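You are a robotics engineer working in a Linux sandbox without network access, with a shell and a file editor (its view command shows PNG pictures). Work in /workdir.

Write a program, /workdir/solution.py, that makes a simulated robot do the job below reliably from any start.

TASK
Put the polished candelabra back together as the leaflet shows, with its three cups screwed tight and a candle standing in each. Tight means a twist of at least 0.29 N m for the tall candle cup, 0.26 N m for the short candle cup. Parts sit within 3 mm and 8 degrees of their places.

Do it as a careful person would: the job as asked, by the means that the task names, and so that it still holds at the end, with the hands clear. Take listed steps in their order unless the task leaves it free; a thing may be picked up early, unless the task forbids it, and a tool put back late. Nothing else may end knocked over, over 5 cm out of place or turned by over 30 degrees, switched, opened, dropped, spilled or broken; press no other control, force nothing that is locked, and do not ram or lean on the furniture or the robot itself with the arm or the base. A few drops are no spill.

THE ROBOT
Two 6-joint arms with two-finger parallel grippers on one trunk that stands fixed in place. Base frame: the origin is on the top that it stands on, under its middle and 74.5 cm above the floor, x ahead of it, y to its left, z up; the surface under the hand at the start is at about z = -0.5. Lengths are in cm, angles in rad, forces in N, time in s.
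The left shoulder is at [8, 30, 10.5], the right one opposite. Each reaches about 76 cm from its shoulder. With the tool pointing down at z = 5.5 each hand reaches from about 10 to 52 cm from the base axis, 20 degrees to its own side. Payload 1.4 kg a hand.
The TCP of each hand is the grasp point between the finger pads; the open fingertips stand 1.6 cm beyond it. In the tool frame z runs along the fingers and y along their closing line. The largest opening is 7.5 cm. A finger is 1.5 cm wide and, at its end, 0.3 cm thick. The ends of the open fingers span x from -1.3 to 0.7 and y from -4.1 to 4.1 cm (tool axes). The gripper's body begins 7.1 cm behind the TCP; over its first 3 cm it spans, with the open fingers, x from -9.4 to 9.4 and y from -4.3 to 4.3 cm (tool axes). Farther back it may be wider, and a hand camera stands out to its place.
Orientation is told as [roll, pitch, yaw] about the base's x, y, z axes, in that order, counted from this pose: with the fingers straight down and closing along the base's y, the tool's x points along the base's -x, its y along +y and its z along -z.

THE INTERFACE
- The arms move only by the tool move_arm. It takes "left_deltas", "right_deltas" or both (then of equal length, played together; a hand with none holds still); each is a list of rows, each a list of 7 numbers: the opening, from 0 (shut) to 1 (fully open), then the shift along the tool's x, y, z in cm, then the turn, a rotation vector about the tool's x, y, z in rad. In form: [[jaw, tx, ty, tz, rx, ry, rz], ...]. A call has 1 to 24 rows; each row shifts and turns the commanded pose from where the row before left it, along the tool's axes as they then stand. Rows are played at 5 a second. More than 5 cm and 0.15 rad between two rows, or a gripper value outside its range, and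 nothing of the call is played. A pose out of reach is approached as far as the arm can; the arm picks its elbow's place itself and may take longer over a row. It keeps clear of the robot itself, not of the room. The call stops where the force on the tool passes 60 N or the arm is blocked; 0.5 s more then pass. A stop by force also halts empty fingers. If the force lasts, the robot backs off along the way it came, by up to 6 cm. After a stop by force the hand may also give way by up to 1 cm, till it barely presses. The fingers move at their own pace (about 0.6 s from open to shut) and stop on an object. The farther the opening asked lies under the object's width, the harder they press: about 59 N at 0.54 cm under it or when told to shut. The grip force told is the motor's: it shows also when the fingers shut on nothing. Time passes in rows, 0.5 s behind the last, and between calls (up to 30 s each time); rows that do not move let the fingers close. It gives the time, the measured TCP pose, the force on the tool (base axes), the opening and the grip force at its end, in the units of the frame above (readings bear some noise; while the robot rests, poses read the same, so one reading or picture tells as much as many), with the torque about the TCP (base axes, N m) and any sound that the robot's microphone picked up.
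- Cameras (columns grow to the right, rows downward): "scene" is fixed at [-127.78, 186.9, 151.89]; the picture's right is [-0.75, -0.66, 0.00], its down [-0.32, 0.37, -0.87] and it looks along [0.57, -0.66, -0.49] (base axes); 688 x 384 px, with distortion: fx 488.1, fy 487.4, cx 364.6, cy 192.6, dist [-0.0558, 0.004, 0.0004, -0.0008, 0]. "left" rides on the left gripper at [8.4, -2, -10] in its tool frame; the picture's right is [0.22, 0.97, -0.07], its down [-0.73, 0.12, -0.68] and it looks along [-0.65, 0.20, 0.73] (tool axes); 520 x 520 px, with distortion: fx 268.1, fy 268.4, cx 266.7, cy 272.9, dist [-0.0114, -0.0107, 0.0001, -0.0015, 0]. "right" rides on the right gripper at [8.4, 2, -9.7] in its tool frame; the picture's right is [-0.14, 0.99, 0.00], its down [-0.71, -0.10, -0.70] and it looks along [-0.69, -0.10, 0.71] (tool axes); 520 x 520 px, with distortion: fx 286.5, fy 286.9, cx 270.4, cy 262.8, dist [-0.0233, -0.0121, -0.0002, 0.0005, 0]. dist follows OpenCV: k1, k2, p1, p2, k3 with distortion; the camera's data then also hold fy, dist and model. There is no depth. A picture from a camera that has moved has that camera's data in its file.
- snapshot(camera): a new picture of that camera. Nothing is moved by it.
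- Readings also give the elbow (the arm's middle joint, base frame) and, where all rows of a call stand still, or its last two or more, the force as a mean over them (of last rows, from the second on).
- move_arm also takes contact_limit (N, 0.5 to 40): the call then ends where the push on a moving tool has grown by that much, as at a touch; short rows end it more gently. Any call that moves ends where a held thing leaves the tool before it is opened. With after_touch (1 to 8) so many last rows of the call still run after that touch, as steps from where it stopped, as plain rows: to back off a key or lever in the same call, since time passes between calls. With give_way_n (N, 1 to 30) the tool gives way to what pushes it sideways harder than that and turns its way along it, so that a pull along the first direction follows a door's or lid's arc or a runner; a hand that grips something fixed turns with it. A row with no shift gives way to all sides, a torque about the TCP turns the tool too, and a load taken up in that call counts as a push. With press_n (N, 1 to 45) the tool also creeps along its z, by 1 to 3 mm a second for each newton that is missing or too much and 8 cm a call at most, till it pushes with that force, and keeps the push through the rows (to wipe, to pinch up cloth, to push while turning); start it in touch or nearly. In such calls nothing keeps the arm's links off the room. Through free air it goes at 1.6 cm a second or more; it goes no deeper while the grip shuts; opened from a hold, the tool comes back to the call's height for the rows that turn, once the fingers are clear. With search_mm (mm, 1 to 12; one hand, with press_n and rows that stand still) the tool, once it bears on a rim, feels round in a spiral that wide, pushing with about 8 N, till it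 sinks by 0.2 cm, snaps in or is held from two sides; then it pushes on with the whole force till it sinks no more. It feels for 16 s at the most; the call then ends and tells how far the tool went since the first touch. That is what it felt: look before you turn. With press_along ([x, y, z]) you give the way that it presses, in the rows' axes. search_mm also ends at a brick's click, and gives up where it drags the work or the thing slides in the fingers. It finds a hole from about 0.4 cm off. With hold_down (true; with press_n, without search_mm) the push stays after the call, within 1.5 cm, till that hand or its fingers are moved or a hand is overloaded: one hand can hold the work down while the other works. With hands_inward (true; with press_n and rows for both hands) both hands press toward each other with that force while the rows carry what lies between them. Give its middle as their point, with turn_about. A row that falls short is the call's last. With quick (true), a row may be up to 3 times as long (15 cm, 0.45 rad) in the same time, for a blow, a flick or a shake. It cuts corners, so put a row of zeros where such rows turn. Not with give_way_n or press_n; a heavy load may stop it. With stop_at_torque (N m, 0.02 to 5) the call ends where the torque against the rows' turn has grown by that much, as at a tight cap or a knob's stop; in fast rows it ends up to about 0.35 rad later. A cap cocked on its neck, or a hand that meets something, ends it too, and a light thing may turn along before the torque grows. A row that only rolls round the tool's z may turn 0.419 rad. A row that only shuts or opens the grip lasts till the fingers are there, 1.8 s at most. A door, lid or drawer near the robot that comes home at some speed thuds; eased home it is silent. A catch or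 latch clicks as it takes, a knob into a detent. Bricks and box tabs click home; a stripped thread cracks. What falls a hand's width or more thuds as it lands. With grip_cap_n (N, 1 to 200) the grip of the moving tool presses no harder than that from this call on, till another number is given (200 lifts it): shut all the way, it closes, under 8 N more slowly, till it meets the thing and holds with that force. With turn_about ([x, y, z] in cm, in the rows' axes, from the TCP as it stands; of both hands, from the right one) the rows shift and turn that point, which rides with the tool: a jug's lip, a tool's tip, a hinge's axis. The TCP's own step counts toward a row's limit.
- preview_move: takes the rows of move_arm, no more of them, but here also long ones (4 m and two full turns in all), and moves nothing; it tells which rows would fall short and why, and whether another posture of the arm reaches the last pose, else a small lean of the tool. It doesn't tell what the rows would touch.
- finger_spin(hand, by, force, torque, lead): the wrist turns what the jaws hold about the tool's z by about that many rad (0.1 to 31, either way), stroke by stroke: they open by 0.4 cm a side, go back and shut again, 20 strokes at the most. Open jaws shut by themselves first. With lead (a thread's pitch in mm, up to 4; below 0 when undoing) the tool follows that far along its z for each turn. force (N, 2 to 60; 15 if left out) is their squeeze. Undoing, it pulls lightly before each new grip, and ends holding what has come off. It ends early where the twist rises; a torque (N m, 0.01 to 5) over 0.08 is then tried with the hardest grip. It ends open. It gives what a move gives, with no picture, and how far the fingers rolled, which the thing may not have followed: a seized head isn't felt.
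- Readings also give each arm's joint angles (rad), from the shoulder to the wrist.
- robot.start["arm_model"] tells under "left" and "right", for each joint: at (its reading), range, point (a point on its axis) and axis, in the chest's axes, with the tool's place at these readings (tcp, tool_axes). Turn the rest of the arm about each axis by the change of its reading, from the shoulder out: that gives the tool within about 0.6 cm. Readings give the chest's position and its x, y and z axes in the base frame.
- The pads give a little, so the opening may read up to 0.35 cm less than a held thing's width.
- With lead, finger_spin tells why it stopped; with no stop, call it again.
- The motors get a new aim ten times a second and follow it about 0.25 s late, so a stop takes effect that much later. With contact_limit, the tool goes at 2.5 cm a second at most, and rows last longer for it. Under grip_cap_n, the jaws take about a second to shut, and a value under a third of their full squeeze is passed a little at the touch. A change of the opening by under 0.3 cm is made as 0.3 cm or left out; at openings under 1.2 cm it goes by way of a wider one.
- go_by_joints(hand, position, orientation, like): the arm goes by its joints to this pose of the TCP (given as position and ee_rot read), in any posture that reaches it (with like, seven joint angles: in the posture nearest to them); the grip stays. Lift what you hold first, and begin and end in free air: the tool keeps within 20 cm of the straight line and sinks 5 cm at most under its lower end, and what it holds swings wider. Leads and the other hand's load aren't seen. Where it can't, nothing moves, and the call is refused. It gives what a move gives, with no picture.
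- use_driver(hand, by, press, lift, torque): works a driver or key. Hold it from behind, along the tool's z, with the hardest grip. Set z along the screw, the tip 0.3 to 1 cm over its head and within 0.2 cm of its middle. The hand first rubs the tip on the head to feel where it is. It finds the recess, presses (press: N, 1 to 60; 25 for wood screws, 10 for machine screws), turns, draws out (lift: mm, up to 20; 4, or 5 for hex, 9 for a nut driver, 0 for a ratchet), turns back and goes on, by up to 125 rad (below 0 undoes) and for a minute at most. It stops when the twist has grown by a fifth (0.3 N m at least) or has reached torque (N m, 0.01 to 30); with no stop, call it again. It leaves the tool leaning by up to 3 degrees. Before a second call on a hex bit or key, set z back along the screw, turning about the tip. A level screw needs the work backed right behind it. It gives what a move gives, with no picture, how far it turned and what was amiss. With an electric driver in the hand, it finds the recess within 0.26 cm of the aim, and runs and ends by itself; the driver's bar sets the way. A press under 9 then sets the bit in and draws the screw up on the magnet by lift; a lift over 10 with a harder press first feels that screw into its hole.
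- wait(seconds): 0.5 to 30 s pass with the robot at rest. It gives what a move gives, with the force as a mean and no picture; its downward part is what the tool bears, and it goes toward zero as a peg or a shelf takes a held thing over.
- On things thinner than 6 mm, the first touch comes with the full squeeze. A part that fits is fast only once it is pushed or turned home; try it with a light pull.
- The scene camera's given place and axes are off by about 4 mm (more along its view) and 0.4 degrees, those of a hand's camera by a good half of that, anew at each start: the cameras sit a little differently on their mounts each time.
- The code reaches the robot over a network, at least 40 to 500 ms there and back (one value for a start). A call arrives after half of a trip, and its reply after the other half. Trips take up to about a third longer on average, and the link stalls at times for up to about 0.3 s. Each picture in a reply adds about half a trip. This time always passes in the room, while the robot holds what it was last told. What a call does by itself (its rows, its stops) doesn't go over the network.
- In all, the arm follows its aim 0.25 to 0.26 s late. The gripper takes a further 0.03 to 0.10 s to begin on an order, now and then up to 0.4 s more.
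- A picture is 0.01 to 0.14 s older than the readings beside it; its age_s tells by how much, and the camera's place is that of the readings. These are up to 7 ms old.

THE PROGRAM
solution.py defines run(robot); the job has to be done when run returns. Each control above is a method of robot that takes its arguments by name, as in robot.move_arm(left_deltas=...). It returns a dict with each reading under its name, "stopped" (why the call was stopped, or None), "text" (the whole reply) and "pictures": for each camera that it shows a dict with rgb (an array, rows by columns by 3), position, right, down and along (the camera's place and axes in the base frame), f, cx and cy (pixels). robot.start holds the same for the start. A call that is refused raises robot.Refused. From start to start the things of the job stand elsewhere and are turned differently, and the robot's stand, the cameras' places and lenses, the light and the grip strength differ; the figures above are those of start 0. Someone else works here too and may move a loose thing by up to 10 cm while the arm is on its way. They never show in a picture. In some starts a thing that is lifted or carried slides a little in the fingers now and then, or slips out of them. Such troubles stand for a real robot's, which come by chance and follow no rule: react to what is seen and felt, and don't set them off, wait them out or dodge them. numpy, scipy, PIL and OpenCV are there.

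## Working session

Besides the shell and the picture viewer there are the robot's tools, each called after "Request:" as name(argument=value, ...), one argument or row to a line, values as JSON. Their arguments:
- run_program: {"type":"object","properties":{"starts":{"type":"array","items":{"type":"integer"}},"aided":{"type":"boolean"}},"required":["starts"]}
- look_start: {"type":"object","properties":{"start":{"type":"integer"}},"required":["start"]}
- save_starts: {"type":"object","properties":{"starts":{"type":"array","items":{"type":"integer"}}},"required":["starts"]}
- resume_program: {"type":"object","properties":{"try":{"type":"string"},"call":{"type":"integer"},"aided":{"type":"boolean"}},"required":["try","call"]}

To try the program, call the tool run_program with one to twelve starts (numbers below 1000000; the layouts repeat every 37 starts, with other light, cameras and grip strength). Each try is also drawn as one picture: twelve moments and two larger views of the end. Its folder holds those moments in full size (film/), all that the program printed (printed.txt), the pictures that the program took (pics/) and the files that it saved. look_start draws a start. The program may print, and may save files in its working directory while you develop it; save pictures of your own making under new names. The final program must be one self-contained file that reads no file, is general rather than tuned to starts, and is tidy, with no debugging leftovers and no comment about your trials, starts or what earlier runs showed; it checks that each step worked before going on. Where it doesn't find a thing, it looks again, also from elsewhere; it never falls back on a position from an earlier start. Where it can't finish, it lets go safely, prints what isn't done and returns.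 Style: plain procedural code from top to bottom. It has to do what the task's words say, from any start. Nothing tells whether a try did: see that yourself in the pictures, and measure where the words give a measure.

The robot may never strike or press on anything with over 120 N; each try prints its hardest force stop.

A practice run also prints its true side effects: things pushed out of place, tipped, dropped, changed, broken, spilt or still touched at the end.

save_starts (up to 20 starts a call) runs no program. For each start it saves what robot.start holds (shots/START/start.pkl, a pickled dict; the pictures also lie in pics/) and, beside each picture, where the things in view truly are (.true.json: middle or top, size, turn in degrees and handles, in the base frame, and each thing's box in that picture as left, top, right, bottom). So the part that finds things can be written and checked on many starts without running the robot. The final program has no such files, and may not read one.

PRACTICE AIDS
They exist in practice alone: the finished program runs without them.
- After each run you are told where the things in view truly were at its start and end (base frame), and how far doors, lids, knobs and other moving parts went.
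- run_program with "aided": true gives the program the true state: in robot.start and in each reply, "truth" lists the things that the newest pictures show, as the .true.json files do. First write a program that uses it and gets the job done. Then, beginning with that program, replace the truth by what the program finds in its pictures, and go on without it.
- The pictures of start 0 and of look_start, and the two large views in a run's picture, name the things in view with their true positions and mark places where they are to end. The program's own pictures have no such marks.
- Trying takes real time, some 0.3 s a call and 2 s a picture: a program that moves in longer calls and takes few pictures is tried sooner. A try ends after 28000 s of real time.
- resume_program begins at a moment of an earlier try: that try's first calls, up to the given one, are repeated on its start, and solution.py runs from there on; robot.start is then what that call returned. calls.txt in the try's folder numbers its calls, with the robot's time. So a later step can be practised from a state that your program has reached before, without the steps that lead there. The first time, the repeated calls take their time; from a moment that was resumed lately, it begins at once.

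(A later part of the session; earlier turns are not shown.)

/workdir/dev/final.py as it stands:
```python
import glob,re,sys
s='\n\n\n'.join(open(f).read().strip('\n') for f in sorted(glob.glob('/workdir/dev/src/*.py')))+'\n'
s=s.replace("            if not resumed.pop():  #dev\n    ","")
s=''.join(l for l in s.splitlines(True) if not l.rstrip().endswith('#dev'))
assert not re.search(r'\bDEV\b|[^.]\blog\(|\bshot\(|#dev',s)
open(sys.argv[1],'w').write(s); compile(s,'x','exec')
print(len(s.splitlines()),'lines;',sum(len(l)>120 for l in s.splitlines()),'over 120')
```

```bash
sed -n 1040,1560p /tmp/final_solution.py
```

```text
                        break
                    checked.add((i, j))
            else:
                return nodes[way[1:]]
    raise NoWay('there is no free way for the %s arm' % hand)


# ---------------------------------------------------------------- moving

FULL_OPENING = 7.5


def note_readings(reply):
    for hand, arm in ARM.items():
        arm['q'] = backward(hand, *read_pose(reply, hand))
        arm['p'], arm['R'] = true_pose(hand, arm['q'])
        arm['width'], arm['joints'] = reply[hand + '_gripper_width'], reply[hand + '_joint angles']


def rows_through(hand, angles, opening):
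    """The rows that lead an arm from its commanded pose through motor angles."""
    poses = [ARM[hand]['aim'], *zip(*forward(hand, angles)[:2])]
    return {hand + '_deltas': [np.r_[opening / FULL_OPENING, (p - last_p) @ last_R, turn_vector(last_R.T @ R)].tolist()
                               for (last_p, last_R), (p, R) in zip(poses, poses[1:])]}


def play(robot, hand, angles, **options):
    """Commands an arm through motor angles, one for each row. Gives the last reply."""
    arm = ARM[hand]
    angles = np.vstack([joint_line(hand, a, b) for a, b in zip([aimed_angles(hand), *angles], angles)])
    for batch in np.array_split(angles, (len(angles) + 23) // 24):
        reply = robot.move_arm(**rows_through(hand, batch, arm['opening']), **options)
        note_readings(reply)
        arm['aim'] = forward(hand, batch[-1])[:2]
        if reply['stopped'] or 'out of reach' in reply['text']:
            arm['aim'] = read_pose(reply, hand)
            break
    return reply


def sure(reply):
    if reply['stopped']:
        raise Trouble('a move was stopped: %s' % reply['stopped'])


def aimed_angles(hand):
    return backward(hand, *ARM[hand]['aim'])


def sweep(robot, hand, goal):
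    """Moves the joints straight to motor angles, and eases in so that the arm does not swing."""
    start = aimed_angles(hand)
    q = np.vstack([start, joint_line(hand, start, goal)])
    sure(play(robot, hand, np.vstack([q[1:-1], q[-1] + np.outer([0.45, 0.12, 0, 0], q[-2] - q[-1])])))


def regain_aim(robot, hand):
    """Rows that fall short shift the commanded pose. If that shows, commands the pose at which the free arm stands."""
    arm = ARM[hand]
    if np.abs(arm['q'] - aimed_angles(hand)).max() > 0.025:
        p, R = arm['aim'] = forward(hand, arm['q'])[:2]
        with suppress(robot.Refused):
            note_readings(robot.go_by_joints(hand=hand, position=p.tolist(), like=arm['joints'],
                                             orientation=Rotation.from_matrix(R @ DOWN).as_euler('xyz').tolist()))


def travel(robot, hand, goal, opening=None):
    """Takes an arm through free air to motor angles. Fingers that hold something stay shut."""
    arm = ARM[hand]
    if HELD[hand] or opening is None:
        opening = arm['opening']
    regain_aim(robot, hand)
    way = plan_way(hand, arm['q'], goal, max(arm['width'], opening))
    arm.update(opening=opening, sag=np.zeros(6))
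    for q in way:
        sweep(robot, hand, q)
        regain_aim(robot, hand)
        if np.abs(arm['q'] - q).max() > 0.08:
            raise Trouble('the %s arm did not get where it was sent' % hand)


def follow(robot, hand, p, R, **options):
    """Leads the tool through true poses, one for each row."""
    return play(robot, hand, motor_angles(hand, np.array(p), np.array(R)) + ARM[hand]['sag'], **options)


def glide(robot, hand, p, R, step=1.0, **options):
    """Moves the tool straight to a true pose."""
    arm = ARM[hand]
    rotation = turn_vector(R @ arm['R'].T)
    share = np.linspace(0, 1, int(max(norm(p - arm['p']) / step, norm(rotation) / 0.08)) + 2)[1:, None]
    return follow(robot, hand, arm['p'] + share * (p - arm['p']), turn(share * rotation) @ arm['R'], **options)


def trim(hand, p, R, gain):
    """Learns by how much the soft joints fall short of a pose that they were sent to."""
    arm = ARM[hand]
    arm['sag'] = np.clip(arm['sag'] + gain * (motor_angles(hand, p, R) - arm['q']), -0.05, 0.05)


def reach(robot, hand, p, R, tolerance):
    """Glides to a pose, and goes on till the readings are there or the hand touches something just short of it."""
    allowed = 1.4
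    for gain in 0.8, 0.6, 0.5, 0.5, 0:
        reply = glide(robot, hand, p, R)
        sure(reply)
        miss, touching = ARM[hand]['p'] - p, norm(reply[hand + '_ft_force']) > 14
        if norm(miss * [1, 1, 0.5]) < tolerance + 0.3 * touching:
            break
        if norm(miss) > allowed:
            SHUNNED.append((hand, p, R))
            ARM[hand]['sag'] = np.zeros(6)
            raise Trouble('the %s arm is held back' % hand)
        allowed = max(0.65, 0.7 * norm(miss))
        trim(hand, p, R, gain)


def set_jaws(robot, hand, opening, **options):
    ARM[hand]['opening'] = opening
    return play(robot, hand, [aimed_angles(hand)], **options)


def park(robot, hand):
    if norm(ARM[hand]['q'] - mirrored(hand, PARK)) > 0.1:
        travel(robot, hand, mirrored(hand, PARK))


def park_both(robot):
    """Either arm may be in the other's way."""
    with suppress(NoWay):
        park(robot, 'left')
    park(robot, 'right')
    park(robot, 'left')


# ---------------------------------------------------------------- looking

def both_hands():
    return [thing for arm in ARM.values() for thing in hand_things(arm['p'], arm['R'], arm['width'])]


def take_view(robot, hand):
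    view = make_view(hand, robot.snapshot(camera=hand)['pictures'][hand], ARM[hand]['width'])
    view['hands'] = both_hands()
    mark_open(view, hand_things(*view['tool'], view['width']))
    if WOOD_YELLOW:
        mark_colours(view)
    return view


def both_views(robot, hand='left'):
    return [take_view(robot, hand), take_view(robot, OTHER[hand])]


def viewpoints(hand, target, liking, ignore):
    """A few good motor angles at which a hand's camera sees a point. Liking rates the camera's offsets from it."""
    arm, other, count = ARM[hand], ARM[OTHER[hand]], 16000
    outward = unit(RANDOM.normal(size=(count, 3)))
    outward[:, 2] = np.abs(outward[:, 2]) - 0.1
    outward = unit(outward)
    offsets = outward * RANDOM.uniform(11, 30, (count, 1))
    spots = unit(np.c_[RANDOM.uniform(-0.45, 0.45, count), RANDOM.uniform(-0.55, -0.25, count), np.ones(count)])
    sight = spots @ MOUNT[hand][1].T
    R = turn(outward * RANDOM.uniform(-np.pi, np.pi, (count, 1))) @ turn(
        unit(np.cross(outward, sight)) * angle_between(sight, -outward)[:, None])
    p = target + offsets - R @ MOUNT[hand][0]
    q = backward(hand, p, R)
    rating = np.where(joint_margin(hand, p, R) > 0.06, liking(offsets) - 0.25 * norm(q - arm['q']), -np.inf)
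    best = np.argsort(-rating)[:np.isfinite(rating).sum()]
    screens = hand_things(other['p'], other['R'], other['width']) + all_but(*ignore) + [THINGS['ground']]
    best = best[cast(target, outward[best], screens)[0] > norm(offsets[best])][:900]
    best = best[clearance(hand, p[best], R[best], FULL_OPENING) > 2.0][:200]
    goals = motor_angles(hand, p[best], R[best])
    straight = np.ones(len(best), bool)
    for share in np.linspace(0.96, 0.3, 12):
        between = arm['q'] + share * (goals[straight] - arm['q'])
        straight[straight] = clearance(hand, *true_pose(hand, between), FULL_OPENING) > 1.9
    return [*goals[np.argsort(-rating[best] - 1.5 * straight)[:1]], *goals[straight][:2], *goals[:60:20]]


def look_at(robot, hand, target, liking, ignore):
    """Brings a hand's camera to a good place to see a point, if there is one."""
    for goal in viewpoints(hand, target, liking, ignore):
        with suppress(NoWay):
            return travel(robot, hand, goal, FULL_OPENING)


# ---------------------------------------------------------------- choosing grips

STEM_TOP, CUP_DEPTH, THREAD = COLLAR_TOP + 5.72, 2.1, 0.43

# The leaflet's steps: the kind of part, what carries it, its seat there, and how far it goes down onto or into that.
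STEPS = {
    'stem': ('stem', 'foot', (0, 0, COLLAR_TOP), ROD_TOP - COLLAR_TOP),
    'arm': ('arm', 'foot', (0, 0, STEM_TOP), ROD_TOP - STEM_TOP),
    'tall cup': ('tall cup', 'foot', (0, 0, STEM_TOP + HUB_TOP), ROD_TOP - STEM_TOP - HUB_TOP),
    'left pan': ('pan', 'arm', (-STUD_X, 0, HUB_TOP), STUD_TOP - HUB_TOP),
    'right pan': ('pan', 'arm', (STUD_X, 0, HUB_TOP), STUD_TOP - HUB_TOP),
    'left cup': ('short cup', 'arm', (-STUD_X, 0, HUB_TOP + PAN_FLOOR), STUD_TOP - HUB_TOP - PAN_FLOOR),
    'right cup': ('short cup', 'arm', (STUD_X, 0, HUB_TOP + PAN_FLOOR), STUD_TOP - HUB_TOP - PAN_FLOOR),
    'left candle': ('candle', 'left cup', (0, 0, 3.8 - CUP_DEPTH), CUP_DEPTH),
    'middle candle': ('candle', 'tall cup', (0, 0, 5.2 - CUP_DEPTH), CUP_DEPTH),
    'right candle': ('candle', 'right cup', (0, 0, 3.8 - CUP_DEPTH), CUP_DEPTH),
}
HELD_DOWN_BY = {'stem': 'arm', 'arm': 'tall cup', 'left pan': 'left cup', 'right pan': 'right cup'}
MOUNTED, TIGHTENED = set(), set()

# A grip: the height on the part's axis where it is held, the x and z of the pads that come there, the width there,
# a drawback, the tilt about the closing line (0 is along the axis; more brings the camera down) and that line's slope.
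TILTS = np.arange(-3.1, 3.15, 0.1)
ACROSS = {'stem': [(2.2, -0.1, 0.4, 3.5, 0)],
          'arm': [(0.95, 0.15, 1.0, 2.7, 0)],
          'arm end': [(0.75, 0.15, 1.0, 2.7, 0)],
          'tall cup': [(4.5, -0.25, 0.6, 2.9, 0), (2.65, -0.1, 0.4, 4.7, 0.4)],
          'pan': [(0.95, 0.15, 1.0, 5.0, 0), (0.72, 0.4, 1.3, 5.0, 2)],
          'short cup': [(2.9, -0.25, 0.6, 2.9, 0), (2.9, 0, 0.8, 2.9, 0.4), (0.4, 0, 1.0, 2.1, 2.5)],
          'candle': [(6.5, -0.2, 0.2, 2.0, 0), (6.0, 0, 0.9, 2.0, 0.4), (9.0, 0, 0.9, 2.0, 2), (1.2, 0, 0.9, 2.0, 2)]}
LENGTHWISE = {'stem': (2.86, 0, 0.8, 5.72, 0.4), 'tall cup': (2.6, 0, 0.8, 5.2, 0.4),
              'short cup': (1.9, 0, 0.8, 3.8, 0.4), 'arm': (0.56, 0, 1.3, 1.3, 0.4)}
GRIPS = {kind: np.array([[*waist, tilt, 0] for waist in waists for tilt in TILTS]
                        + [[*LENGTHWISE[kind], 0, s * np.pi / 2] for s in (1, -1) if kind in LENGTHWISE])
         for kind, waists in ACROSS.items()}
WIDTH, DRAWBACK, TILT = 3, 4, 5
AROUND = np.radians(np.arange(0, 360, 10))
ON_EDGE = {'pan': 95, 'arm': 50}
HOVER, SLANT, SPARE, LEAST_SPARE, SHUT = 5.0, 3.0, 1.6, 0.7, -0.5


def seat(name):
    """The part of a step as it is to sit."""
    kind, carrier, place, _ = STEPS[name]
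    return dict(THINGS[carrier], kind=kind, p=to_world(THINGS[carrier], place))


def entry_depth(name):
    return STEPS[name][3] * THINGS['foot']['size']


def grip_poses(thing, around, grips):
    """Tool poses that hold a thing with grips, turned around its axis."""
    height, x, z, _, _, tilt, slope = np.moveaxis(np.asarray(grips, float), -1, 0)
    R = thing['R'] @ about(2, around) @ about(0, slope) @ about(1, -tilt) @ DOWN
    return to_world(thing, height[..., None] * UP) - R[..., 0] * x[..., None] - R[..., 2] * z[..., None], R


def way_out(R, slant=0):
    """A way for open fingers to slide past what lies between them: the steepest, or one slanted back along them."""
    return unit(UP - R[..., 1] * R[..., 2:, 1] - slant * R[..., 2])


def rate_poses(hand, p, R, widths, lift, bodies=(), ignore=(), slant=0):
    """How well an arm can come down to tool poses and close on the bodies there; -inf where it cannot."""
    way, slope = way_out(R, slant), np.abs(R[:, 2, 1])
    margin = np.minimum(joint_margin(hand, p, R), joint_margin(hand, p + lift * way, R))
    rating = np.full(len(p), -np.inf)
    for width in np.unique(widths):
        good = np.nonzero((margin > 0.03) & (slope < 0.8) & (widths == width))[0]
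        balls = hand_balls(hand, width + 0.5)
        good = good[distance_to(bodies, p[good, None] + balls[:, :3] @ inverse(R[good]), balls[:, 3]).min(1) > 0]
        gap = np.full(len(good), 1.4)
        for height in np.linspace(0, lift, 3):
            if len(good):
                gap = np.minimum(gap, clearance(hand, p[good] + height * way[good], R[good], width + LEAST_SPARE,
                                                ignore=ignore, low=True))
                good, gap = good[gap > 0.05], gap[gap > 0.05]
        rating[good] = 2 * np.log(gap / 1.4) + np.log(np.minimum(margin[good], 0.2) / 0.2)
    for shunned_hand, shunned_p, shunned_R in SHUNNED:
        rating -= 4 * (shunned_hand == hand) * (norm(p - shunned_p) < 3) * (norm(norm(R - shunned_R)) < 0.6)
    return rating - 3 * slope - 0.05 * norm(link_angles(hand, p, R)[:, 4:])


def turns_around(thing):
    return np.array([0, np.pi]) if thing['kind'] == 'arm' else AROUND + heading(thing['R'][2])


def rate_grips(hand, thing, lift, name, slant=0):
    """Ratings of all grips (rows) and turns (columns) for a thing that stands in for the named one."""
    grips = GRIPS[thing['kind']]
    k, around = grid(np.arange(len(grips)), turns_around(thing))
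    body = THINGS['arm'] if thing['kind'] == 'arm end' else thing
    p, R = grip_poses(thing, around, grips[k])
    rating = rate_poses(hand, p, R, grips[k, WIDTH] * thing['size'], lift, [body], [name], slant)
    return (rating - grips[k, DRAWBACK]).reshape(len(grips), -1)


@cache
def fouled_grips(kind):
    """Which grips would close on a wider place of a part than the one that they are meant for."""
    thing, grips = make_thing(kind, [0, 0, 0], np.eye(3)), GRIPS[kind]
    x, z = grid(np.arange(-5, 0.8, 0.15), np.arange(-3, 1.6, 0.15))
    p, R = grip_poses(thing, 0, grips)
    pad = (p + R[..., 1] * (grips[:, WIDTH, None] / 2 + 0.15))[:, None] + np.c_[x, 0 * x, z][x > z - 2.2] @ inverse(R)
    return distance_to([thing], pad).min(1) < 0


def hidden_share(name, cameras):
    """How much of a part other things hide from cameras at some places."""
    points = to_world(THINGS[name], body_and_halo(THINGS[name]['kind'])[0][:10])
    return np.mean([cast(p, unit(cameras - p), all_but(name))[0] < norm(cameras - p) for p in points], 0)


def stopovers(name, thing, count):
    """Ways to set a thing on roomy spots of the board: upright, lying, or on an edge from where it tips upright."""
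    places = to_world(THINGS['board'], np.c_[tuple(grid(np.arange(-26, 27, 2), np.arange(-10, 9, 2), [0]))])
    room = distance_to(all_but(name), places + UP)
    spots = []
    while len(spots) < count and room.max() > 2.5:
        spots.append(places[room.argmax()])
        room[norm(places - spots[-1]) < 10] = 0
    kind, yaws = thing['kind'], about(2, np.radians(np.arange(0, 360, 30)))
    turns = list(yaws[:6 if kind == 'arm' else 1])
    if thing['R'][2, 2] < (-0.3 if kind in ON_EDGE else 0.9):
        turns += list(yaws @ about(0, np.radians(ON_EDGE.get(kind, RESTS[kind][1]))))
    ways = [resting(kind, R, spot, thing['size']) for R in turns for spot in spots]
    return [way for way in ways if distance_to(all_but(name), to_world(way, body_and_halo(kind)[0])).min() > 0.8]


def is_allowed(robot, hand, path, R, opening):
    """Asks the robot whether it lets a hand go along some points."""
    first, *rest = motor_angles(hand, path, np.tile(R, (len(path), 1, 1)))
    angles = np.vstack([np.linspace(aimed_angles(hand), first, 9)[1:], *rest])
    return 'fall short' not in robot.preview_move(**rows_through(hand, angles, min(opening, FULL_OPENING)))['text']


def plan_fetch(robot, name):
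    """The hand, turn, grip and way out for a part, and where to set it down first if no grip serves its seat."""
    def ratings(thing, lift=HOVER, slant=0):
        return np.array([rate_grips(hand, thing, lift, name, slant) for hand in SIDE])

    part = THINGS[name]
    grips, turns, steep = GRIPS[part['kind']], turns_around(part), ratings(part)
    here = np.maximum(steep, ratings(part, slant=SLANT) - 1 if steep.max() < -3 else steep)
    slants = SLANT * (here > steep)
    here[:, fouled_grips(part['kind'])] = -np.inf
    for hand, rating in zip(SIDE, here):
        k, j = np.nonzero(np.isfinite(rating))
        p, R = grip_poses(part, turns[j], grips[k])
        rating[k, j] -= 4 * hidden_share(name, p + R @ MOUNT[hand][0]) ** 2
    # With a tilt near 0.6 the hand's camera sees the gap between the part and its seat.
    awkward = np.abs(grips[:, TILT] - 0.6)
    at_seat = ratings(seat(name), entry_depth(name) + 2).max(2)
    spots, onward = [None], [at_seat - 0.8 * awkward - 8 * np.maximum(awkward - 0.5, 0)]
    for _ in range(300):
        if len(spots) == 1 and (here.max(2) + onward[0]).max() < here.max() - 1.5:
            for spot in stopovers(name, part, 4):
                between = ratings(spot).max(2)
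                spots.append(spot)
                onward.append(between + grips[:, DRAWBACK] + max((between + onward[0]).max(), -12) - 1.3)
        total = here + np.max(onward, 0)[..., None]
        if total.max() == -np.inf:
            break
        side, k, j = np.unravel_index(total.argmax(), total.shape)
        hand, (p, R) = list(SIDE)[side], grip_poses(part, turns[j], grips[k])
        way = way_out(R, slants[side, k, j])
        if is_allowed(robot, hand, p + np.outer([HOVER, -0.2], way), R, grips[k, WIDTH] + SPARE):
            return hand, turns[j], grips[k], way, spots[np.argmax(onward, 0)[side, k]]
        here[side, max(k - 2, 0):k + 3, max(j - 1, 0):j + 2] -= 0.15
        here[side, k, j] = -np.inf
    return None


# ---------------------------------------------------------------- picking up and setting down

def held_thing(hand, tool=None):
    p, R = tool or (ARM[hand]['p'], ARM[hand]['R'])
    return dict(HELD[hand], p=p + R @ HELD[hand]['p'], R=R @ HELD[hand]['R'])


def note_held(hand, thing, tool):
    HELD[hand] = dict(thing, p=(thing['p'] - tool[0]) @ tool[1], R=tool[1].T @ thing['R'])


def is_upright(thing):
    return thing['R'][2, 2] > 0.97


def close_on(robot, hand, thing, width):
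    set_jaws(robot, hand, 0.0, grip_cap_n=25 if thing['kind'] == 'candle' else 200)
    if abs(ARM[hand]['width'] - width) > 0.6:
        set_jaws(robot, hand, 0.0)
    if abs(ARM[hand]['width'] - width) > 0.6:
        raise Trouble('the fingers did not close on the %s' % thing['kind'])


def let_go(robot, hand):
    """Takes the strain off what a hand holds, and opens the fingers."""
    arm = ARM[hand]
    glide(robot, hand, arm['p'], arm['R'])
    HELD[hand] = None
    set_jaws(robot, hand, min(arm['width'] + SPARE, FULL_OPENING))
    arm['sag'] = np.zeros(6)


def lift_to(robot, hand, p, R, step=1.0):
    """Raises a hand. If the whole candelabra hangs on the part that it holds, puts that back and lets go."""
    start = ARM[hand]['p'], ARM[hand]['R']
    reply = glide(robot, hand, p, R, step)
    sure(reply)
    if HELD[hand] and reply[hand + '_ft_force'][2] < -10:
        glide(robot, hand, *start, 0.3)
        let_go(robot, hand)
        raise Trouble('a part is fast on the candelabra')


def back_off(robot, hand, distance=HOVER):
    """Draws a hand up and away, as far as it can go."""
    arm = ARM[hand]
    p = arm['p'] + np.linspace(0, distance, 11)[:, None] * way_out(arm['R'])
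    R = np.tile(arm['R'], (11, 1, 1))
    gaps = clearance(hand, p, R, arm['width'])
    free = np.cumprod((joint_margin(hand, p, R) > 0) & (gaps > min(gaps[0], 0) - 0.3)).sum()
    if free > 1:
        lift_to(robot, hand, p[free - 1], arm['R'])


def see_part(robot, hand, name):
    """Sees with a hand's own camera how a part lies, unless other things hide it."""
    thing, view = THINGS[name], take_view(robot, hand)
    if hidden_share(name, view['p'][None])[0] < 0.75:
        spread = leeway(0.5, 0.05, 0.01 if is_upright(thing) else 0.05, 0.15)
        seen, rating = find_again(thing, [view], all_but(name), spread)
        if rating < 0.45:
            raise Trouble('the %s is no longer where it was' % thing['kind'])
        if thing['kind'] != 'arm':
            seen['R'] = swing(thing['R'][:, 2], seen['R'][:, 2]) @ thing['R']
        THINGS[name] = seen
    return THINGS[name]


def pick_up(robot, hand, name, around, grip, way):
    """Grips and lifts a part. If that goes wrong, the grip stays among the shunned ones."""
    thing, arm = THINGS[name], ARM[hand]
    width = grip[WIDTH] * thing['size']
    p, R = grip_poses(thing, around, grip)
    SHUNNED.append((hand, p, R))
    room = clearance(hand, p[None], R[None], width + LEAST_SPARE, ignore=[name], low=True)[0]
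    opening = min(width + LEAST_SPARE + room, width + SPARE, FULL_OPENING)
    travel(robot, hand, motor_angles(hand, p + HOVER * way, R), opening)
    for _ in range(2):
        height = (arm['p'] - p) @ way
        p, R = grip_poses(see_part(robot, hand, name), around, grip)
        if height > 1:
            sure(glide(robot, hand, p + height * way, R))
        reach(robot, hand, p, R, 0.08)
    close_on(robot, hand, thing, width)
    note_held(hand, THINGS.pop(name), (p, R))
    lift_to(robot, hand, p + HOVER * way, R)
    arm['sag'] = np.zeros(6)
    check_held(hand, [take_view(robot, hand)])
    SHUNNED.pop()


def check_held(hand, views):
    """Sees how the fingers hold their thing now. The first view is the hand's own."""
    was = held_thing(hand, views[0]['tool'])
    thing, rating = find_again(was, views, all_but(), leeway(0.4, 0.4, 0.15, 0.15))
    if rating < 0.35 or ARM[hand]['width'] < 1:
        raise Trouble('the %s is not in the fingers as it should be' % thing['kind'])
    note_held(hand, thing, views[0]['tool'])


def carry_over(robot, hand, goal, lift, room_to_turn=0):
    """Carries what a hand holds to above its goal, if wanted with room for some steps of clockwise turning."""
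    R = goal['R'] @ about(2, turns_around(goal)) @ HELD[hand]['R'].T
    p = goal['p'] - R @ HELD[hand]['p']
    rating = np.max([rate_poses(hand, p + short * UP, R, ARM[hand]['width'], lift - short) - 9 * short
                     for short in (0, 0.6, 1.5)], 0)
    k = (rating + 0.2 * sum(np.maximum(np.roll(rating, step + 1), -5) for step in range(room_to_turn))).argmax()
    if rating[k] == -np.inf:
        raise Trouble('the %s cannot be put down as it is held' % goal['kind'])
    travel(robot, hand, motor_angles(hand, p[k] + lift * UP, R[k]))


def pose_for(hand, goal):
    """The tool pose, near the present one, that puts the held thing at its goal."""
    now = held_thing(hand)['R']
    R = swing(now[:, 2], goal['R'][:, 2])
    if goal['kind'] == 'arm':
        R = about(2, wrap(heading(goal['R'][:, 0]) - heading(now[:, 0]), np.pi)) @ R
    R = R @ ARM[hand]['R']
    return goal['p'] - R @ HELD[hand]['p'], R


def watch(robot, hand, goal, height, ignore=()):
    """Brings the other hand's camera to where it sees a point over a goal, across the view of the working hand."""
    p, R = pose_for(hand, goal)
    point = goal['p'] + height * UP
    own = unit((camera_pose(hand, p, R, ERROR[hand])[0] - point) * [1, 1, 0])

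    def liking(offsets):
        return -3 * np.abs(unit(offsets) @ own) - 3 * np.abs(unit(offsets)[:, 2] - 0.25) - 0.12 * norm(offsets)

    ARM[hand]['claims'] = [(p + lift * UP, R) for lift in (0, HOVER)]
    look_at(robot, OTHER[hand], point, liking, ignore)
    ARM[hand]['claims'] = []


def lower(robot, hand, p, R):
    """Lowers the tool towards a pose, and a little past it, till what it holds bears on something."""
    arm, pushes = ARM[hand], []
    start = height = arm['p'][2] - p[2]
    while height > -0.5:
        height -= 1.0 if 1.3 < height < start - 2.6 else 0.3
        reply = follow(robot, hand, [p + height * UP], [R])
        pushes.append(reply[hand + '_ft_force'][2])
        behind = arm['p'][2] - p[2] - height
        bears = pushes[-1] - np.median(pushes) > (3.5 if height < 0.5 else 6)
        if reply['stopped'] or behind > (0.15 if bears else 0.55):
            return
        if len(pushes) == 1:
            trim(hand, p + height * UP, R, 0.6)


def set_down(robot, hand, goal):
    """Puts what a hand holds on the board. Gives the thing as it lies there."""
    carry_over(robot, hand, goal, HOVER)
    watch(robot, hand, goal, 2.5)
    for height in 2.0, 0.7:
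        views = both_views(robot, hand)
        check_held(hand, views)
        p, R = pose_for(hand, goal)
```

```bash
sed -n 1560,2080p /tmp/final_solution.py
```

```text
        p, R = pose_for(hand, goal)
        reach(robot, hand, p + height * UP, R, 0.15)
    lower(robot, hand, p, R)
    let_go(robot, hand)
    back_off(robot, hand)
    spread = leeway(0.8, 0.05, 0.01 if is_upright(goal) else 0.08, 0.3)
    thing, rating = find_again(goal, both_views(robot, hand), all_but(), spread)
    if rating < 0.5:
        raise Trouble('the %s did not stay as it was put' % goal['kind'])
    return thing


def plan_nudge(robot, name):
    """A hand, its rotation and its path, to push a thing with shut fingertips to where there is more room."""
    thing, count, plans = THINGS[name], 30000, []
    body = to_world(thing, body_and_halo(thing['kind'])[0])
    pushes = 4 * about(2, AROUND)[..., 0]
    room = sum(np.minimum(distance_to(all_but(name), body + share * pushes[:, None] + height * UP).min(1), 4) / 2
               for share in (0.25, 0.5, 1) for height in (0, 6))
    room -= 0.5 * np.maximum(np.abs(to_local(THINGS['board'], body.mean(0) + pushes)[:, :2]) - BOARD_HALF + 8, 0).sum(1)
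    for hand in SIDE:
        leans = turn(RANDOM.normal(size=(3000, 3)) * [0.4, 0.7, 0])
        turns = about(2, RANDOM.uniform(0, 2 * np.pi, len(leans))) @ leans @ DOWN
        over = rate_poses(hand, body.mean(0) + UP - 1.3 * turns[..., 2], turns, SHUT, HOVER, [], [name], SLANT)
        R, k = turns[RANDOM.choice(np.argsort(-over)[:60], count)], RANDOM.choice(np.argsort(-room)[:16], count)
        tips = RANDOM.choice(body, count) - RANDOM.uniform(0.1, 0.8, (count, 1)) * pushes[k]
        near = np.abs(distance_to([thing], tips) - 0.6) < 0.35
        tips, R, k = tips[near], R[near], k[near]
        p = tips - 1.3 * R[..., 2]
        rating = np.minimum(rate_poses(hand, p, R, SHUT, HOVER, [thing], [name], SLANT),
                            rate_poses(hand, p + pushes[k], R, SHUT, HOVER, [], [name], SLANT))
        rating += room[k] - np.abs(np.cross(tips - body.mean(0), unit(pushes[k]))) @ [1.5, 1.5, 0.7]
        for i in np.argsort(-rating)[:min(np.isfinite(rating).sum(), 30)]:
            lift, push = HOVER * way_out(R[i], SLANT), pushes[k[i]]
            plans.append((rating[i], hand, R[i], p[i] + [lift, 0 * lift, push, push + lift]))
    for _, hand, R, path in sorted(plans, key=lambda plan: -plan[0]):
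        if is_allowed(robot, hand, path, R, 0):
            return hand, R, path
    raise Trouble('no hand can get at the %s' % thing['kind'])


def nudge(robot, name):
    hand, R, path = plan_nudge(robot, name)
    travel(robot, hand, motor_angles(hand, path[0], R), 0.0)
    reach(robot, hand, 0.4 * path[0] + 0.6 * path[1], R, 0.1)
    SHUNNED.append((hand, path[1], R))
    for p in path[1:3]:
        glide(robot, hand, p, R, 0.3, contact_limit=15)
    glide(robot, hand, ARM[hand]['p'] + path[3] - path[2], R)


def fetch(robot, name):
    """Gets a step's part into a hand, with a grip that suits its seat. Gives the hand."""
    for _ in range(4):
        park_both(robot)
        plan = plan_fetch(robot, name)
        if plan is None:
            nudge(robot, name)
            raise Trouble('the %s had to be pushed free' % STEPS[name][0])
        hand, around, grip, way, stopover = plan
        pick_up(robot, hand, name, around, grip, way)
        if stopover is None:
            return hand
        THINGS[name] = set_down(robot, hand, stopover)
    raise Trouble('the %s cannot be gripped to suit its seat' % STEPS[name][0])


# ---------------------------------------------------------------- putting parts on

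# Where to try, around the place that the pictures give, when a part does not go on.
PECKS = np.vstack([np.zeros((2, 3)), circle(0.07, 0, sides=5), circle(0.15, 0, sides=8)])

# A part that stays higher than this over its seat has caught on something.
CAUGHT = {'stem': 1.0, 'arm': 0.5, 'tall cup': 0.8, 'pan': 0.6, 'short cup': 0.75, 'candle': 1.0}


def riders(name):
    """The mounted parts that a part carries, also by way of others."""
    carried = [other for other in STEPS if other in MOUNTED and STEPS[other][1] == name]
    return [rider for other in carried for rider in [other] + riders(other)]


def with_load(name):
    thing, load = THINGS[name], [THINGS[rider] for rider in riders(name)]
    return dict(thing, load=[dict(part, p=to_local(thing, part['p']), R=thing['R'].T @ part['R']) for part in load])


def note_with_load(name, thing):
    THINGS[name] = make_thing(thing['kind'], thing['p'], thing['R'], thing['size'])
    THINGS.update(zip(riders(name), load_of(thing)))


def check_candelabra(views, held=()):
    """Sees where the candelabra stands now, and how the arm is turned on its rod. Gives the likeness."""
    others = all_but('foot', *riders('foot')) + list(held)
    foot, rating = find_again(with_load('foot'), views, others, leeway(0.4, 0.01, yaw=0.08), 0.45)
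    if rating > 0.3:
        note_with_load('foot', foot)
        if 'arm' in MOUNTED:
            others = all_but('arm', *riders('arm')) + list(held)
            note_with_load('arm', fit(with_load('arm'), views, others, leeway(1e-4, 1e-4, yaw=0.03), (8, 4, 3)))
    return rating


def measure(robot, hand, name):
    """Sees with both cameras how the held part stands to its seat. Gives the tool pose that would seat it."""
    kind, carrier, place, depth = STEPS[name]
    views = both_views(robot, hand)
    tool = views[0]['tool']
    if check_candelabra(views, [held_thing(hand, tool)]) < 0.3:
        raise Trouble('the candelabra is no longer where it was')
    others = all_but(carrier, *riders(carrier)) + [held_thing(hand, tool)]
    near = with_load(carrier)
    for radius, reaches in (3.0, (10, 6, 3, 2)), (0.9, (3, 2)):
        near, shifts = pinpoint(near, views, others, to_world(near, place + (depth - 0.5) * UP), radius, reaches)
        for view, shift in zip(views, shifts):
            view['p'] = view['p'] + shift
    check_held(hand, views)
    held = held_thing(hand, tool)
    note_held(hand, pinpoint(held, views, all_but(), held['p'], 3.0, (8, 4, 2))[0], tool)
    return pose_for(hand, dict(near, kind=kind, p=to_world(near, place)))


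def line_up(robot, hand, name, p, R, height):
    """Holds the part at a height straight over its seat. Gives the tool pose that would seat it."""
    arm, above = ARM[hand], height * UP
    for _ in range(4):
        reach(robot, hand, p + above, R, 0.25)
        p, R = measure(robot, hand, name)
        if norm(p + above - arm['p']) < 0.4 and norm(turn_vector(R @ arm['R'].T)) < 0.045:
            break
    reach(robot, hand, p + above, R, 0.055)
    return p, R


def off_seat(hand, p, R):
    """How far the foot of the held part is from where a tool pose would put it."""
    return held_thing(hand)['p'] - held_thing(hand, (p, R))['p']


def put_on(robot, hand, name):
    """Lowers the held part onto its seat, or a cup onto its thread. Where it catches, lifts it and tries anew."""
    kind, arm = STEPS[name][0], ARM[hand]
    height = depth = entry_depth(name)
    carry_over(robot, hand, seat(name), depth + 2, 6 if 'cup' in kind else 0)
    watch(robot, hand, seat(name), depth + 0.3, [STEPS[name][1]])
    p, R = measure(robot, hand, name)
    for peck in PECKS:
        p, R = line_up(robot, hand, name, p, R, min(height, depth) + 0.6)
        lower(robot, hand, p + peck, R)
        felt = off_seat(hand, p, R)
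        p, R = measure(robot, hand, name)
        seen = off_seat(hand, p, R)
        height = max(felt[2], seen[2]) if norm(felt[:2] + seen[:2]) < 1.6 else depth
        if min(felt[2], seen[2]) < CAUGHT[kind] and height < depth - 0.2:
            return
        lift_to(robot, hand, arm['p'] + (height + 0.6 - felt[2]) * UP, arm['R'], 0.4)
    raise Trouble('the %s does not go on' % kind)


def note_mounted(name):
    THINGS[name] = seat(name)
    MOUNTED.add(name)


def sits_right(thing, name):
    """Whether a part is down on its seat, or a cup on its thread, rather than caught over it."""
    off = thing['p'] - seat(name)['p']
    return norm(off[:2]) < 0.7 and abs(off[2]) < CAUGHT[thing['kind']] and angle_between(thing['R'][:, 2], UP) < 0.2


def check_seated(robot, name):
    """Looks whether a part sits where it should."""
    views = both_views(robot)
    check_candelabra(views)
    goal = seat(name)
    thing, rating = find_again(goal, views, all_but(name), leeway(0.15, 0.3, 0.05, 0.1 if name == 'arm' else 1e-4))
    if rating < 0.35 or not sits_right(thing, name):
        raise Trouble('the %s does not sit right' % goal['kind'])


# ---------------------------------------------------------------- screwing

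# In N m, and well over what the task asks for, since the twist is only reckoned from the motors.
TIGHT = 0.43
SEAT_STIFFNESS = 1.8
TWISTS = {name: [0.03] * 3 for name in STEPS if 'cup' in name}


def far_end(name, helper):
    """What the helping hand holds while a cup is screwed on, and the name of the part that it belongs to."""
    if name != 'tall cup':
        return THINGS[helper + ' pan'], helper + ' pan'
    return dict(THINGS['arm'], kind='arm end', p=to_world(THINGS['arm'], [-SIDE[helper] * STUD_X, 0, 0])), 'arm'


def plan_screwing(name):
    """The working hand, its grip, its first turn around the cup and its stroke; then the helper's turn and grip."""
    plans = []
    for hand in SIDE if name == 'tall cup' else name.split()[:1]:
        helper = OTHER[hand]
        handle, part = far_end(name, helper)
        holds, turns = GRIPS[handle['kind']], turns_around(handle)
        # The wrist gives way least along the fingers, so they should point the way that the arm's end pushes.
        rating = rate_grips(helper, handle, HOVER, part) + np.abs(np.outer(np.sin(holds[:, TILT]), np.sin(turns)))
        for hold in np.argsort(-rating.ravel())[:40:8]:
            i, j = np.unravel_index(hold, rating.shape)
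            if rating[i, j] > -np.inf:
                ARM[helper]['claims'] = [grip_poses(handle, turns[j], holds[i])]
                free = rate_grips(hand, THINGS[name], 3, name)[:len(TILTS)] > -2.2
                ARM[helper]['claims'] = []
                steps = np.cumprod([np.roll(free, step, 1) for step in range(20)], 0).sum(0) - 1
                merit = (steps >= 3) * 99 + steps - 15 * np.abs(TILTS[:, None] - 0.85)
                k, first = np.unravel_index(merit.argmax(), merit.shape)
                if steps[k, first] >= 3:
                    plans.append((steps[k, first] + 2 * rating[i, j], hand, GRIPS[THINGS[name]['kind']][k],
                                  turns_around(THINGS[name])[first], AROUND[steps[k, first]], turns[j], holds[i]))
    if not plans:
        raise Trouble('there is no room to turn the %s' % name)
    return max(plans, key=lambda plan: plan[0])[1:]


def spun(centre, p, R, angles):
    """A pose turned clockwise about an upright axis."""
    Z = about(2, -np.asarray(angles, float))
    return centre + Z @ (p - centre), Z @ R


def twist_missing(name):
    """By how much each twist that was felt on a cup, less the arm's own friction, falls short of tight."""
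    felt = np.array(TWISTS[name])
    return TIGHT + np.clip(np.median(felt), 0, 0.12) - felt


def feels_tight(name):
    return twist_missing(name)[-2:].max() <= 0


def twist(robot, hand, name, centre, span):
    """One clockwise stroke with a light push, in steps that shrink as the cup gets tight. Gives the angle turned."""
    arm, angle = ARM[hand], 0.0
    p, R = arm['p'] - 0.2 * UP, arm['R']
    while angle < span:
        step = min(np.clip((twist_missing(name)[-6:].min() + 0.05) / SEAT_STIFFNESS, 0.03, 0.28), span + 0.03 - angle)
        reply = follow(robot, hand, *spun(centre, p, R, [angle + step / 2, angle + step]))
        sure(reply)
        angle += step
        moment = np.cross(arm['p'] - centre, reply[hand + '_ft_force']) / 100
        TWISTS[name].append(reply[hand + '_ft_torque'][2] + moment[2])
        if feels_tight(name):
            break
    return angle


def start_thread(robot, hand, name, centre):
    """Turns a cup onto its thread with the grip that brought it, while it is still held straight."""
    arm, angles = ARM[hand], np.arange(0.1, 1.6, 0.1)
    rating = rate_poses(hand, *spun(centre, arm['p'], arm['R'], angles), arm['width'], 3, ignore=[name])
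    free = np.cumprod(rating > -2.2).sum()
    if free:
        twist(robot, hand, name, centre, angles[free - 1])


def hold_far_end(robot, helper, name, around, grip):
    width = grip[WIDTH] * THINGS['arm']['size']
    p, R = grip_poses(far_end(name, helper)[0], around, grip)
    travel(robot, helper, motor_angles(helper, p + HOVER * UP, R), width + SPARE)
    for _ in range(2):
        check_candelabra([take_view(robot, helper)])
        reach(robot, helper, *grip_poses(far_end(name, helper)[0], around, grip), 0.1)
    close_on(robot, helper, far_end(name, helper)[0], width)


def see_cup(robot, name):
    views = both_views(robot)
    check_candelabra(views)
    halfway = dict(THINGS[name], p=THINGS[name]['p'] + THREAD / 2 * UP)
    cup, rating = find_again(halfway, views, all_but(name), leeway(0.25, 0.15), 0.55)
    if rating < 0.35:
        raise Trouble('the %s is not on its thread' % name)
    return cup


def screw_tight(robot, name):
    """Screws a cup down till it feels tight in two grips running, while the other hand steadies the candelabra."""
    park_both(robot)
    hand, grip, first, span, hold_turn, hold = plan_screwing(name)
    helper, width = OTHER[hand], grip[WIDTH] * THINGS[name]['size']
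    hold_far_end(robot, helper, name, hold_turn, hold)
    p, R = grip_poses(THINGS[name], first, grip)
    travel(robot, hand, motor_angles(hand, p + 3 * UP, R), width + SPARE)
    cup, was_tight = see_cup(robot, name), False
    for stroke in range(int(45 / span) + 2):
        reach(robot, hand, *grip_poses(cup, first, grip), 0.15)
        close_on(robot, hand, cup, width)
        angle = twist(robot, hand, name, cup['p'], span)
        let_go(robot, hand)
        if was_tight and feels_tight(name):
            let_go(robot, helper)
            back_off(robot, hand, 3)
            back_off(robot, helper, 3)
            return
        was_tight = feels_tight(name)
        if stroke % 5 == 4 or twist_missing(name)[-1] < TIGHT / 2:
            cup = see_cup(robot, name)
        back = np.linspace(angle, 0, int(angle / 0.14) + 2)
        sure(follow(robot, hand, *spun(cup['p'], *grip_poses(cup, first, grip), back)))
    raise Trouble('the %s does not get tight' % name)


# ---------------------------------------------------------------- the job

# Motor angles of the right arm, for either arm, from which its camera sees the table from many sides.
SURVEY = [[-0.12, -0.56, 1.98, 1.3, 0.4, 1.48], [0.52, 0.56, 1.17, 1.35, -1.0, 1.71],
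          [-0.21, -0.23, 2.09, 1.12, -1.1, 1.68], [0.55, -0.37, 2.35, 0.2, -0.82, 1.4],
          [0.58, 0.29, 1.53, 1.38, -1.13, 0.0], [1.12, 0.02, 1.47, 1.25, -0.1, -0.99],
          [1.41, -0.24, 2.15, 1.13, 0.95, -1.57], [-0.16, -0.33, 1.87, 1.42, 0.12, -1.78]]
SURVEY_MIDDLE = np.array([34.0, 0, 0])
RACK_HOLES = [(19.05, 9.45, 0), (24.3, 9.45, 0), (29.55, 9.45, 0)]
TRIES_PER_STEP = 7


def begin(robot):
    note_readings(robot.start)
    for hand, arm in ARM.items():
        arm.update(aim=read_pose(robot.start, hand), opening=FULL_OPENING, sag=np.zeros(6), claims=[])
        note_mount(robot.start, hand)


def map_room(views):
    """Calibrates the arms, and finds the board, the leaflet and the robot's own stand."""
    if calibrate(views) > 0.003:
        raise Trouble('the pictures do not fit together')
    board = find_board(views)
    level_frame(board, views)
    for hand, arm in ARM.items():
        arm['p'], arm['R'] = true_pose(hand, arm['q'])
    for view in views:
        view['hands'] = hand_things(*view['tool'], view['width'])
    table = board['p'][2] - BOARD_THICKNESS
    THINGS.update(board=board, ground=dict(board, kind='ground'), fence=dict(board, kind='fence', size=1.0),
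                  foot=dict(board, kind='foot'), leaflet=find_leaflet(views, board),
                  mast=make_thing('mast', [0, 0, table], np.eye(3)))
    for hand in SIDE:
        column = make_thing('column', [*shoulder(hand)[:2], table], np.eye(3))
        plate = fit(dict(column, kind='plate'), views, [column], leeway(0.5, 0.1, yaw=0.01), (8, 5, 3))
        THINGS.update({hand + ' plate': plate, hand + ' column': dict(plate, kind='column')})


def survey(robot):
    """The first views all over the table, with more of them if the board lies far to one side."""
    views = []
    for hand in SIDE:
        sweep(robot, hand, np.array([ARM[hand]['q'][0], 0.2, 1.25, 1.3, 0, 0]))
        sweep(robot, hand, mirrored(hand, PARK))
    for hand in SIDE:
        for q in SURVEY:
            sweep(robot, hand, mirrored(hand, q))
            views.append(take_view(robot, hand))
        sweep(robot, hand, mirrored(hand, PARK))
    map_room(views)
    if norm(THINGS['board']['p'] - SURVEY_MIDDLE) > 13:
        views += look_around(robot, 0)
        map_room(views)
    return views


def look_around(robot, again):
    """New views all over the table. The more often it looks again, the more they differ and the farther they go."""
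    views = []
    for hand in SIDE:
        poses = mirrored(hand, SURVEY + [[q[0] - 0.7, *q[1:]] for q in SURVEY if again > 1])
        poses[:, 0] += heading(THINGS['board']['p'] - shoulder(hand)) - heading(SURVEY_MIDDLE - shoulder(hand))
        for usual in poses:
            q = usual + RANDOM.normal(size=(12, 6)) * np.linspace(0.03 * again, 0.2, 12)[:, None]
            p, R = true_pose(hand, q)
            free = (clearance(hand, p, R, FULL_OPENING) > 3) & (joint_margin(hand, p, R) > 0.03) & (p[:, 2] > 10)
            with suppress(NoWay):
                if free.any():
                    travel(robot, hand, q[free.argmax()], FULL_OPENING)
                    views.append(take_view(robot, hand))
        park(robot, hand)
    return views


def find_board_again(views):
    shifted = fit(THINGS['board'], views, [], leeway(2, 1e-4, yaw=0.1), (20, 10, 6, 3))
    if likeness(shifted, views) > likeness(THINGS['board'], views) + 0.15:
        THINGS.update(board=shifted, ground=dict(shifted, kind='ground'))
    return THINGS['board']


def find_candelabra(views):
    if check_candelabra(nearest_views(views, middle_of(THINGS['foot']), 6)) > 0.45:
        return
    old = with_load('foot')
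    for foot in find_things(views, ['foot'], all_but('foot', *riders('foot'))):
        yaw = wrap(heading(foot['R'][:, 0]) - heading(old['R'][:, 0]), np.pi / 2)
        note_with_load('foot', dict(old, p=foot['p'], R=about(2, yaw) @ old['R']))
        if check_candelabra(nearest_views(views, middle_of(foot), 6)) > 0.45:
            return
    note_with_load('foot', old)
    raise Trouble('the foot of the candelabra is not to be seen')


def check_seats(views):
    """Sees whether the parts that nothing holds down still sit right, and whether the next one does already."""
    doubtful = [name for name in STEPS if name not in MOUNTED][:1]
    for name in doubtful:
        note_mounted(name)
    for name in reversed(STEPS):
        if name in MOUNTED - TIGHTENED and HELD_DOWN_BY.get(name) not in MOUNTED:
            goal = seat(name)
            nearest = nearest_views(views, middle_of(goal), 6)
            thing = fit(goal, nearest, all_but(name), leeway(0.2, 0.4, 0.06, 0.1), (8, 5, 3, 2))
            least = 0.65 if name in doubtful else 0.42
            if likeness(thing, nearest, all_but(name)) < least or not sits_right(thing, name):
                MOUNTED.discard(name)
                del THINGS[name]


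def take_stock(views):
    """Finds the candelabra, the parts that are on it and those that are not."""
    board = find_board_again(views)
    for name in STEPS.keys() - MOUNTED:
        THINGS.pop(name, None)
    find_candelabra(views)
    check_seats(views)
    wanted = [name for name in STEPS if name not in MOUNTED]
    likely = [dict(board, kind='candle', p=to_world(board, hole)) for hole in RACK_HOLES]
    likely += [dict(seat(name), p=seat(name)['p'] + height * UP)
               for name in wanted[:1] for height in (0.2, 1.0, entry_depth(name))]
    found = find_things(views, [STEPS[name][0] for name in wanted], all_but(*wanted), likely)
    # What is caught on the candelabra comes first; the rest is shared out from left to right.
    found.sort(key=lambda thing: (thing['p'][2] < board['p'][2] + 8, -thing['p'][1]))
    for name in wanted:
        kinds = [thing['kind'] for thing in found]
        THINGS.pop(name, None)
        if STEPS[name][0] in kinds:
            THINGS[name] = found.pop(kinds.index(STEPS[name][0]))
            if name == wanted[0] and sits_right(THINGS[name], name):
                note_mounted(name)


def put_aside(robot, hand):
    """Sets what a hand holds on the board by touch."""
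    for spot in stopovers(None, held_thing(hand), 8):
        with suppress(Trouble):
            carry_over(robot, hand, spot, 2 * HOVER)
            lower(robot, hand, *pose_for(hand, spot))
            let_go(robot, hand)
        if not HELD[hand]:
            return back_off(robot, hand)


def make_safe(robot):
    """Sets down what is held, opens the hands and takes them clear."""
    for hand, arm in ARM.items():
        arm['claims'] = []
        with suppress(Trouble, robot.Refused):
            if arm['opening'] == 0:
                set_jaws(robot, hand, 0.0)
                if HELD[hand] is None or arm['width'] < 0.3 or sits_right(held_thing(hand), steps_left()[0]):
                    let_go(robot, hand)
    for hand, arm in 2 * list(ARM.items()):
        with suppress(Trouble, robot.Refused):
            if HELD[hand] or clearance(hand, arm['p'][None], arm['R'][None], arm['width'])[0] < 2:
                back_off(robot, hand)
    for hand in 2 * sorted(SIDE, key=lambda hand: HELD[hand] is not None):
        with suppress(Trouble, robot.Refused):
            if HELD[hand]:
                put_aside(robot, hand)
            park(robot, hand)


def mount(robot, name):
    if name not in THINGS:
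        raise Trouble('no %s was found' % STEPS[name][0])
    if name not in MOUNTED:
        hand = fetch(robot, name)
        put_on(robot, hand, name)
        centre, HELD[hand] = held_thing(hand)['p'], None
        note_mounted(name)
        if name in TWISTS:
            with suppress(NoWay):
                park(robot, OTHER[hand])
            start_thread(robot, hand, name, centre)
        let_go(robot, hand)
        back_off(robot, hand)
    if name in TWISTS:
        screw_tight(robot, name)
        TIGHTENED.add(name)
        print('The %s is tight at %.2f N m.' % (name, TWISTS[name][-1] - np.median(TWISTS[name])))
    check_seated(robot, name)


def steps_left():
    return [name for name in STEPS if name not in (TIGHTENED if name in TWISTS else MOUNTED)]


def run(robot):
    """Goes through the steps. After the last one, and after any trouble, it looks at everything afresh."""
    begin(robot)
    rounds = Counter()
    while (again := rounds[len(steps_left())]) < TRIES_PER_STEP:
        try:
            take_stock(look_around(robot, again) if THINGS else survey(robot))
            if not steps_left():
                print('The candelabra is together.')
                return
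            if STEPS.keys() - THINGS.keys() and not again:
                raise Trouble('not all parts were found')
            for name in steps_left():
                mount(robot, name)
        except (Trouble, robot.Refused, ValueError, LookupError, cv2.error) as trouble:
            print('Taking a new look:', trouble)
        if THINGS:
            make_safe(robot)
        rounds[len(steps_left())] += 1
    print('Not done:', ', '.join(steps_left()) or 'the last look at the finished candelabra')
```

```bash
cd /workdir/dev; python3 final.py ../solution.py; cp ../solution.py /workdir/dev/final_035.py; python3 -m pyflakes ../solution.py 2>&1 | head; python3 -c "
for s in [169,170,171,172,173,174,186,187,188,189,192,194]: print(s, s%37, end='; ')"; ls /workdir; ls /workdir/* | grep -c start; df -h /workdir | tail -1
```

```text
2079 lines; 0 over 120
python3.13: No module named pyflakes
169 21; 170 22; 171 23; 172 24; 173 25; 174 26; 186 1; 187 2; 188 3; 189 4; 192 7; 194 9; NOTES.md
data
dev
pics
runs
shots
solution.py
start0
115
/dev/vda        252G   18G   65G  21% /
```

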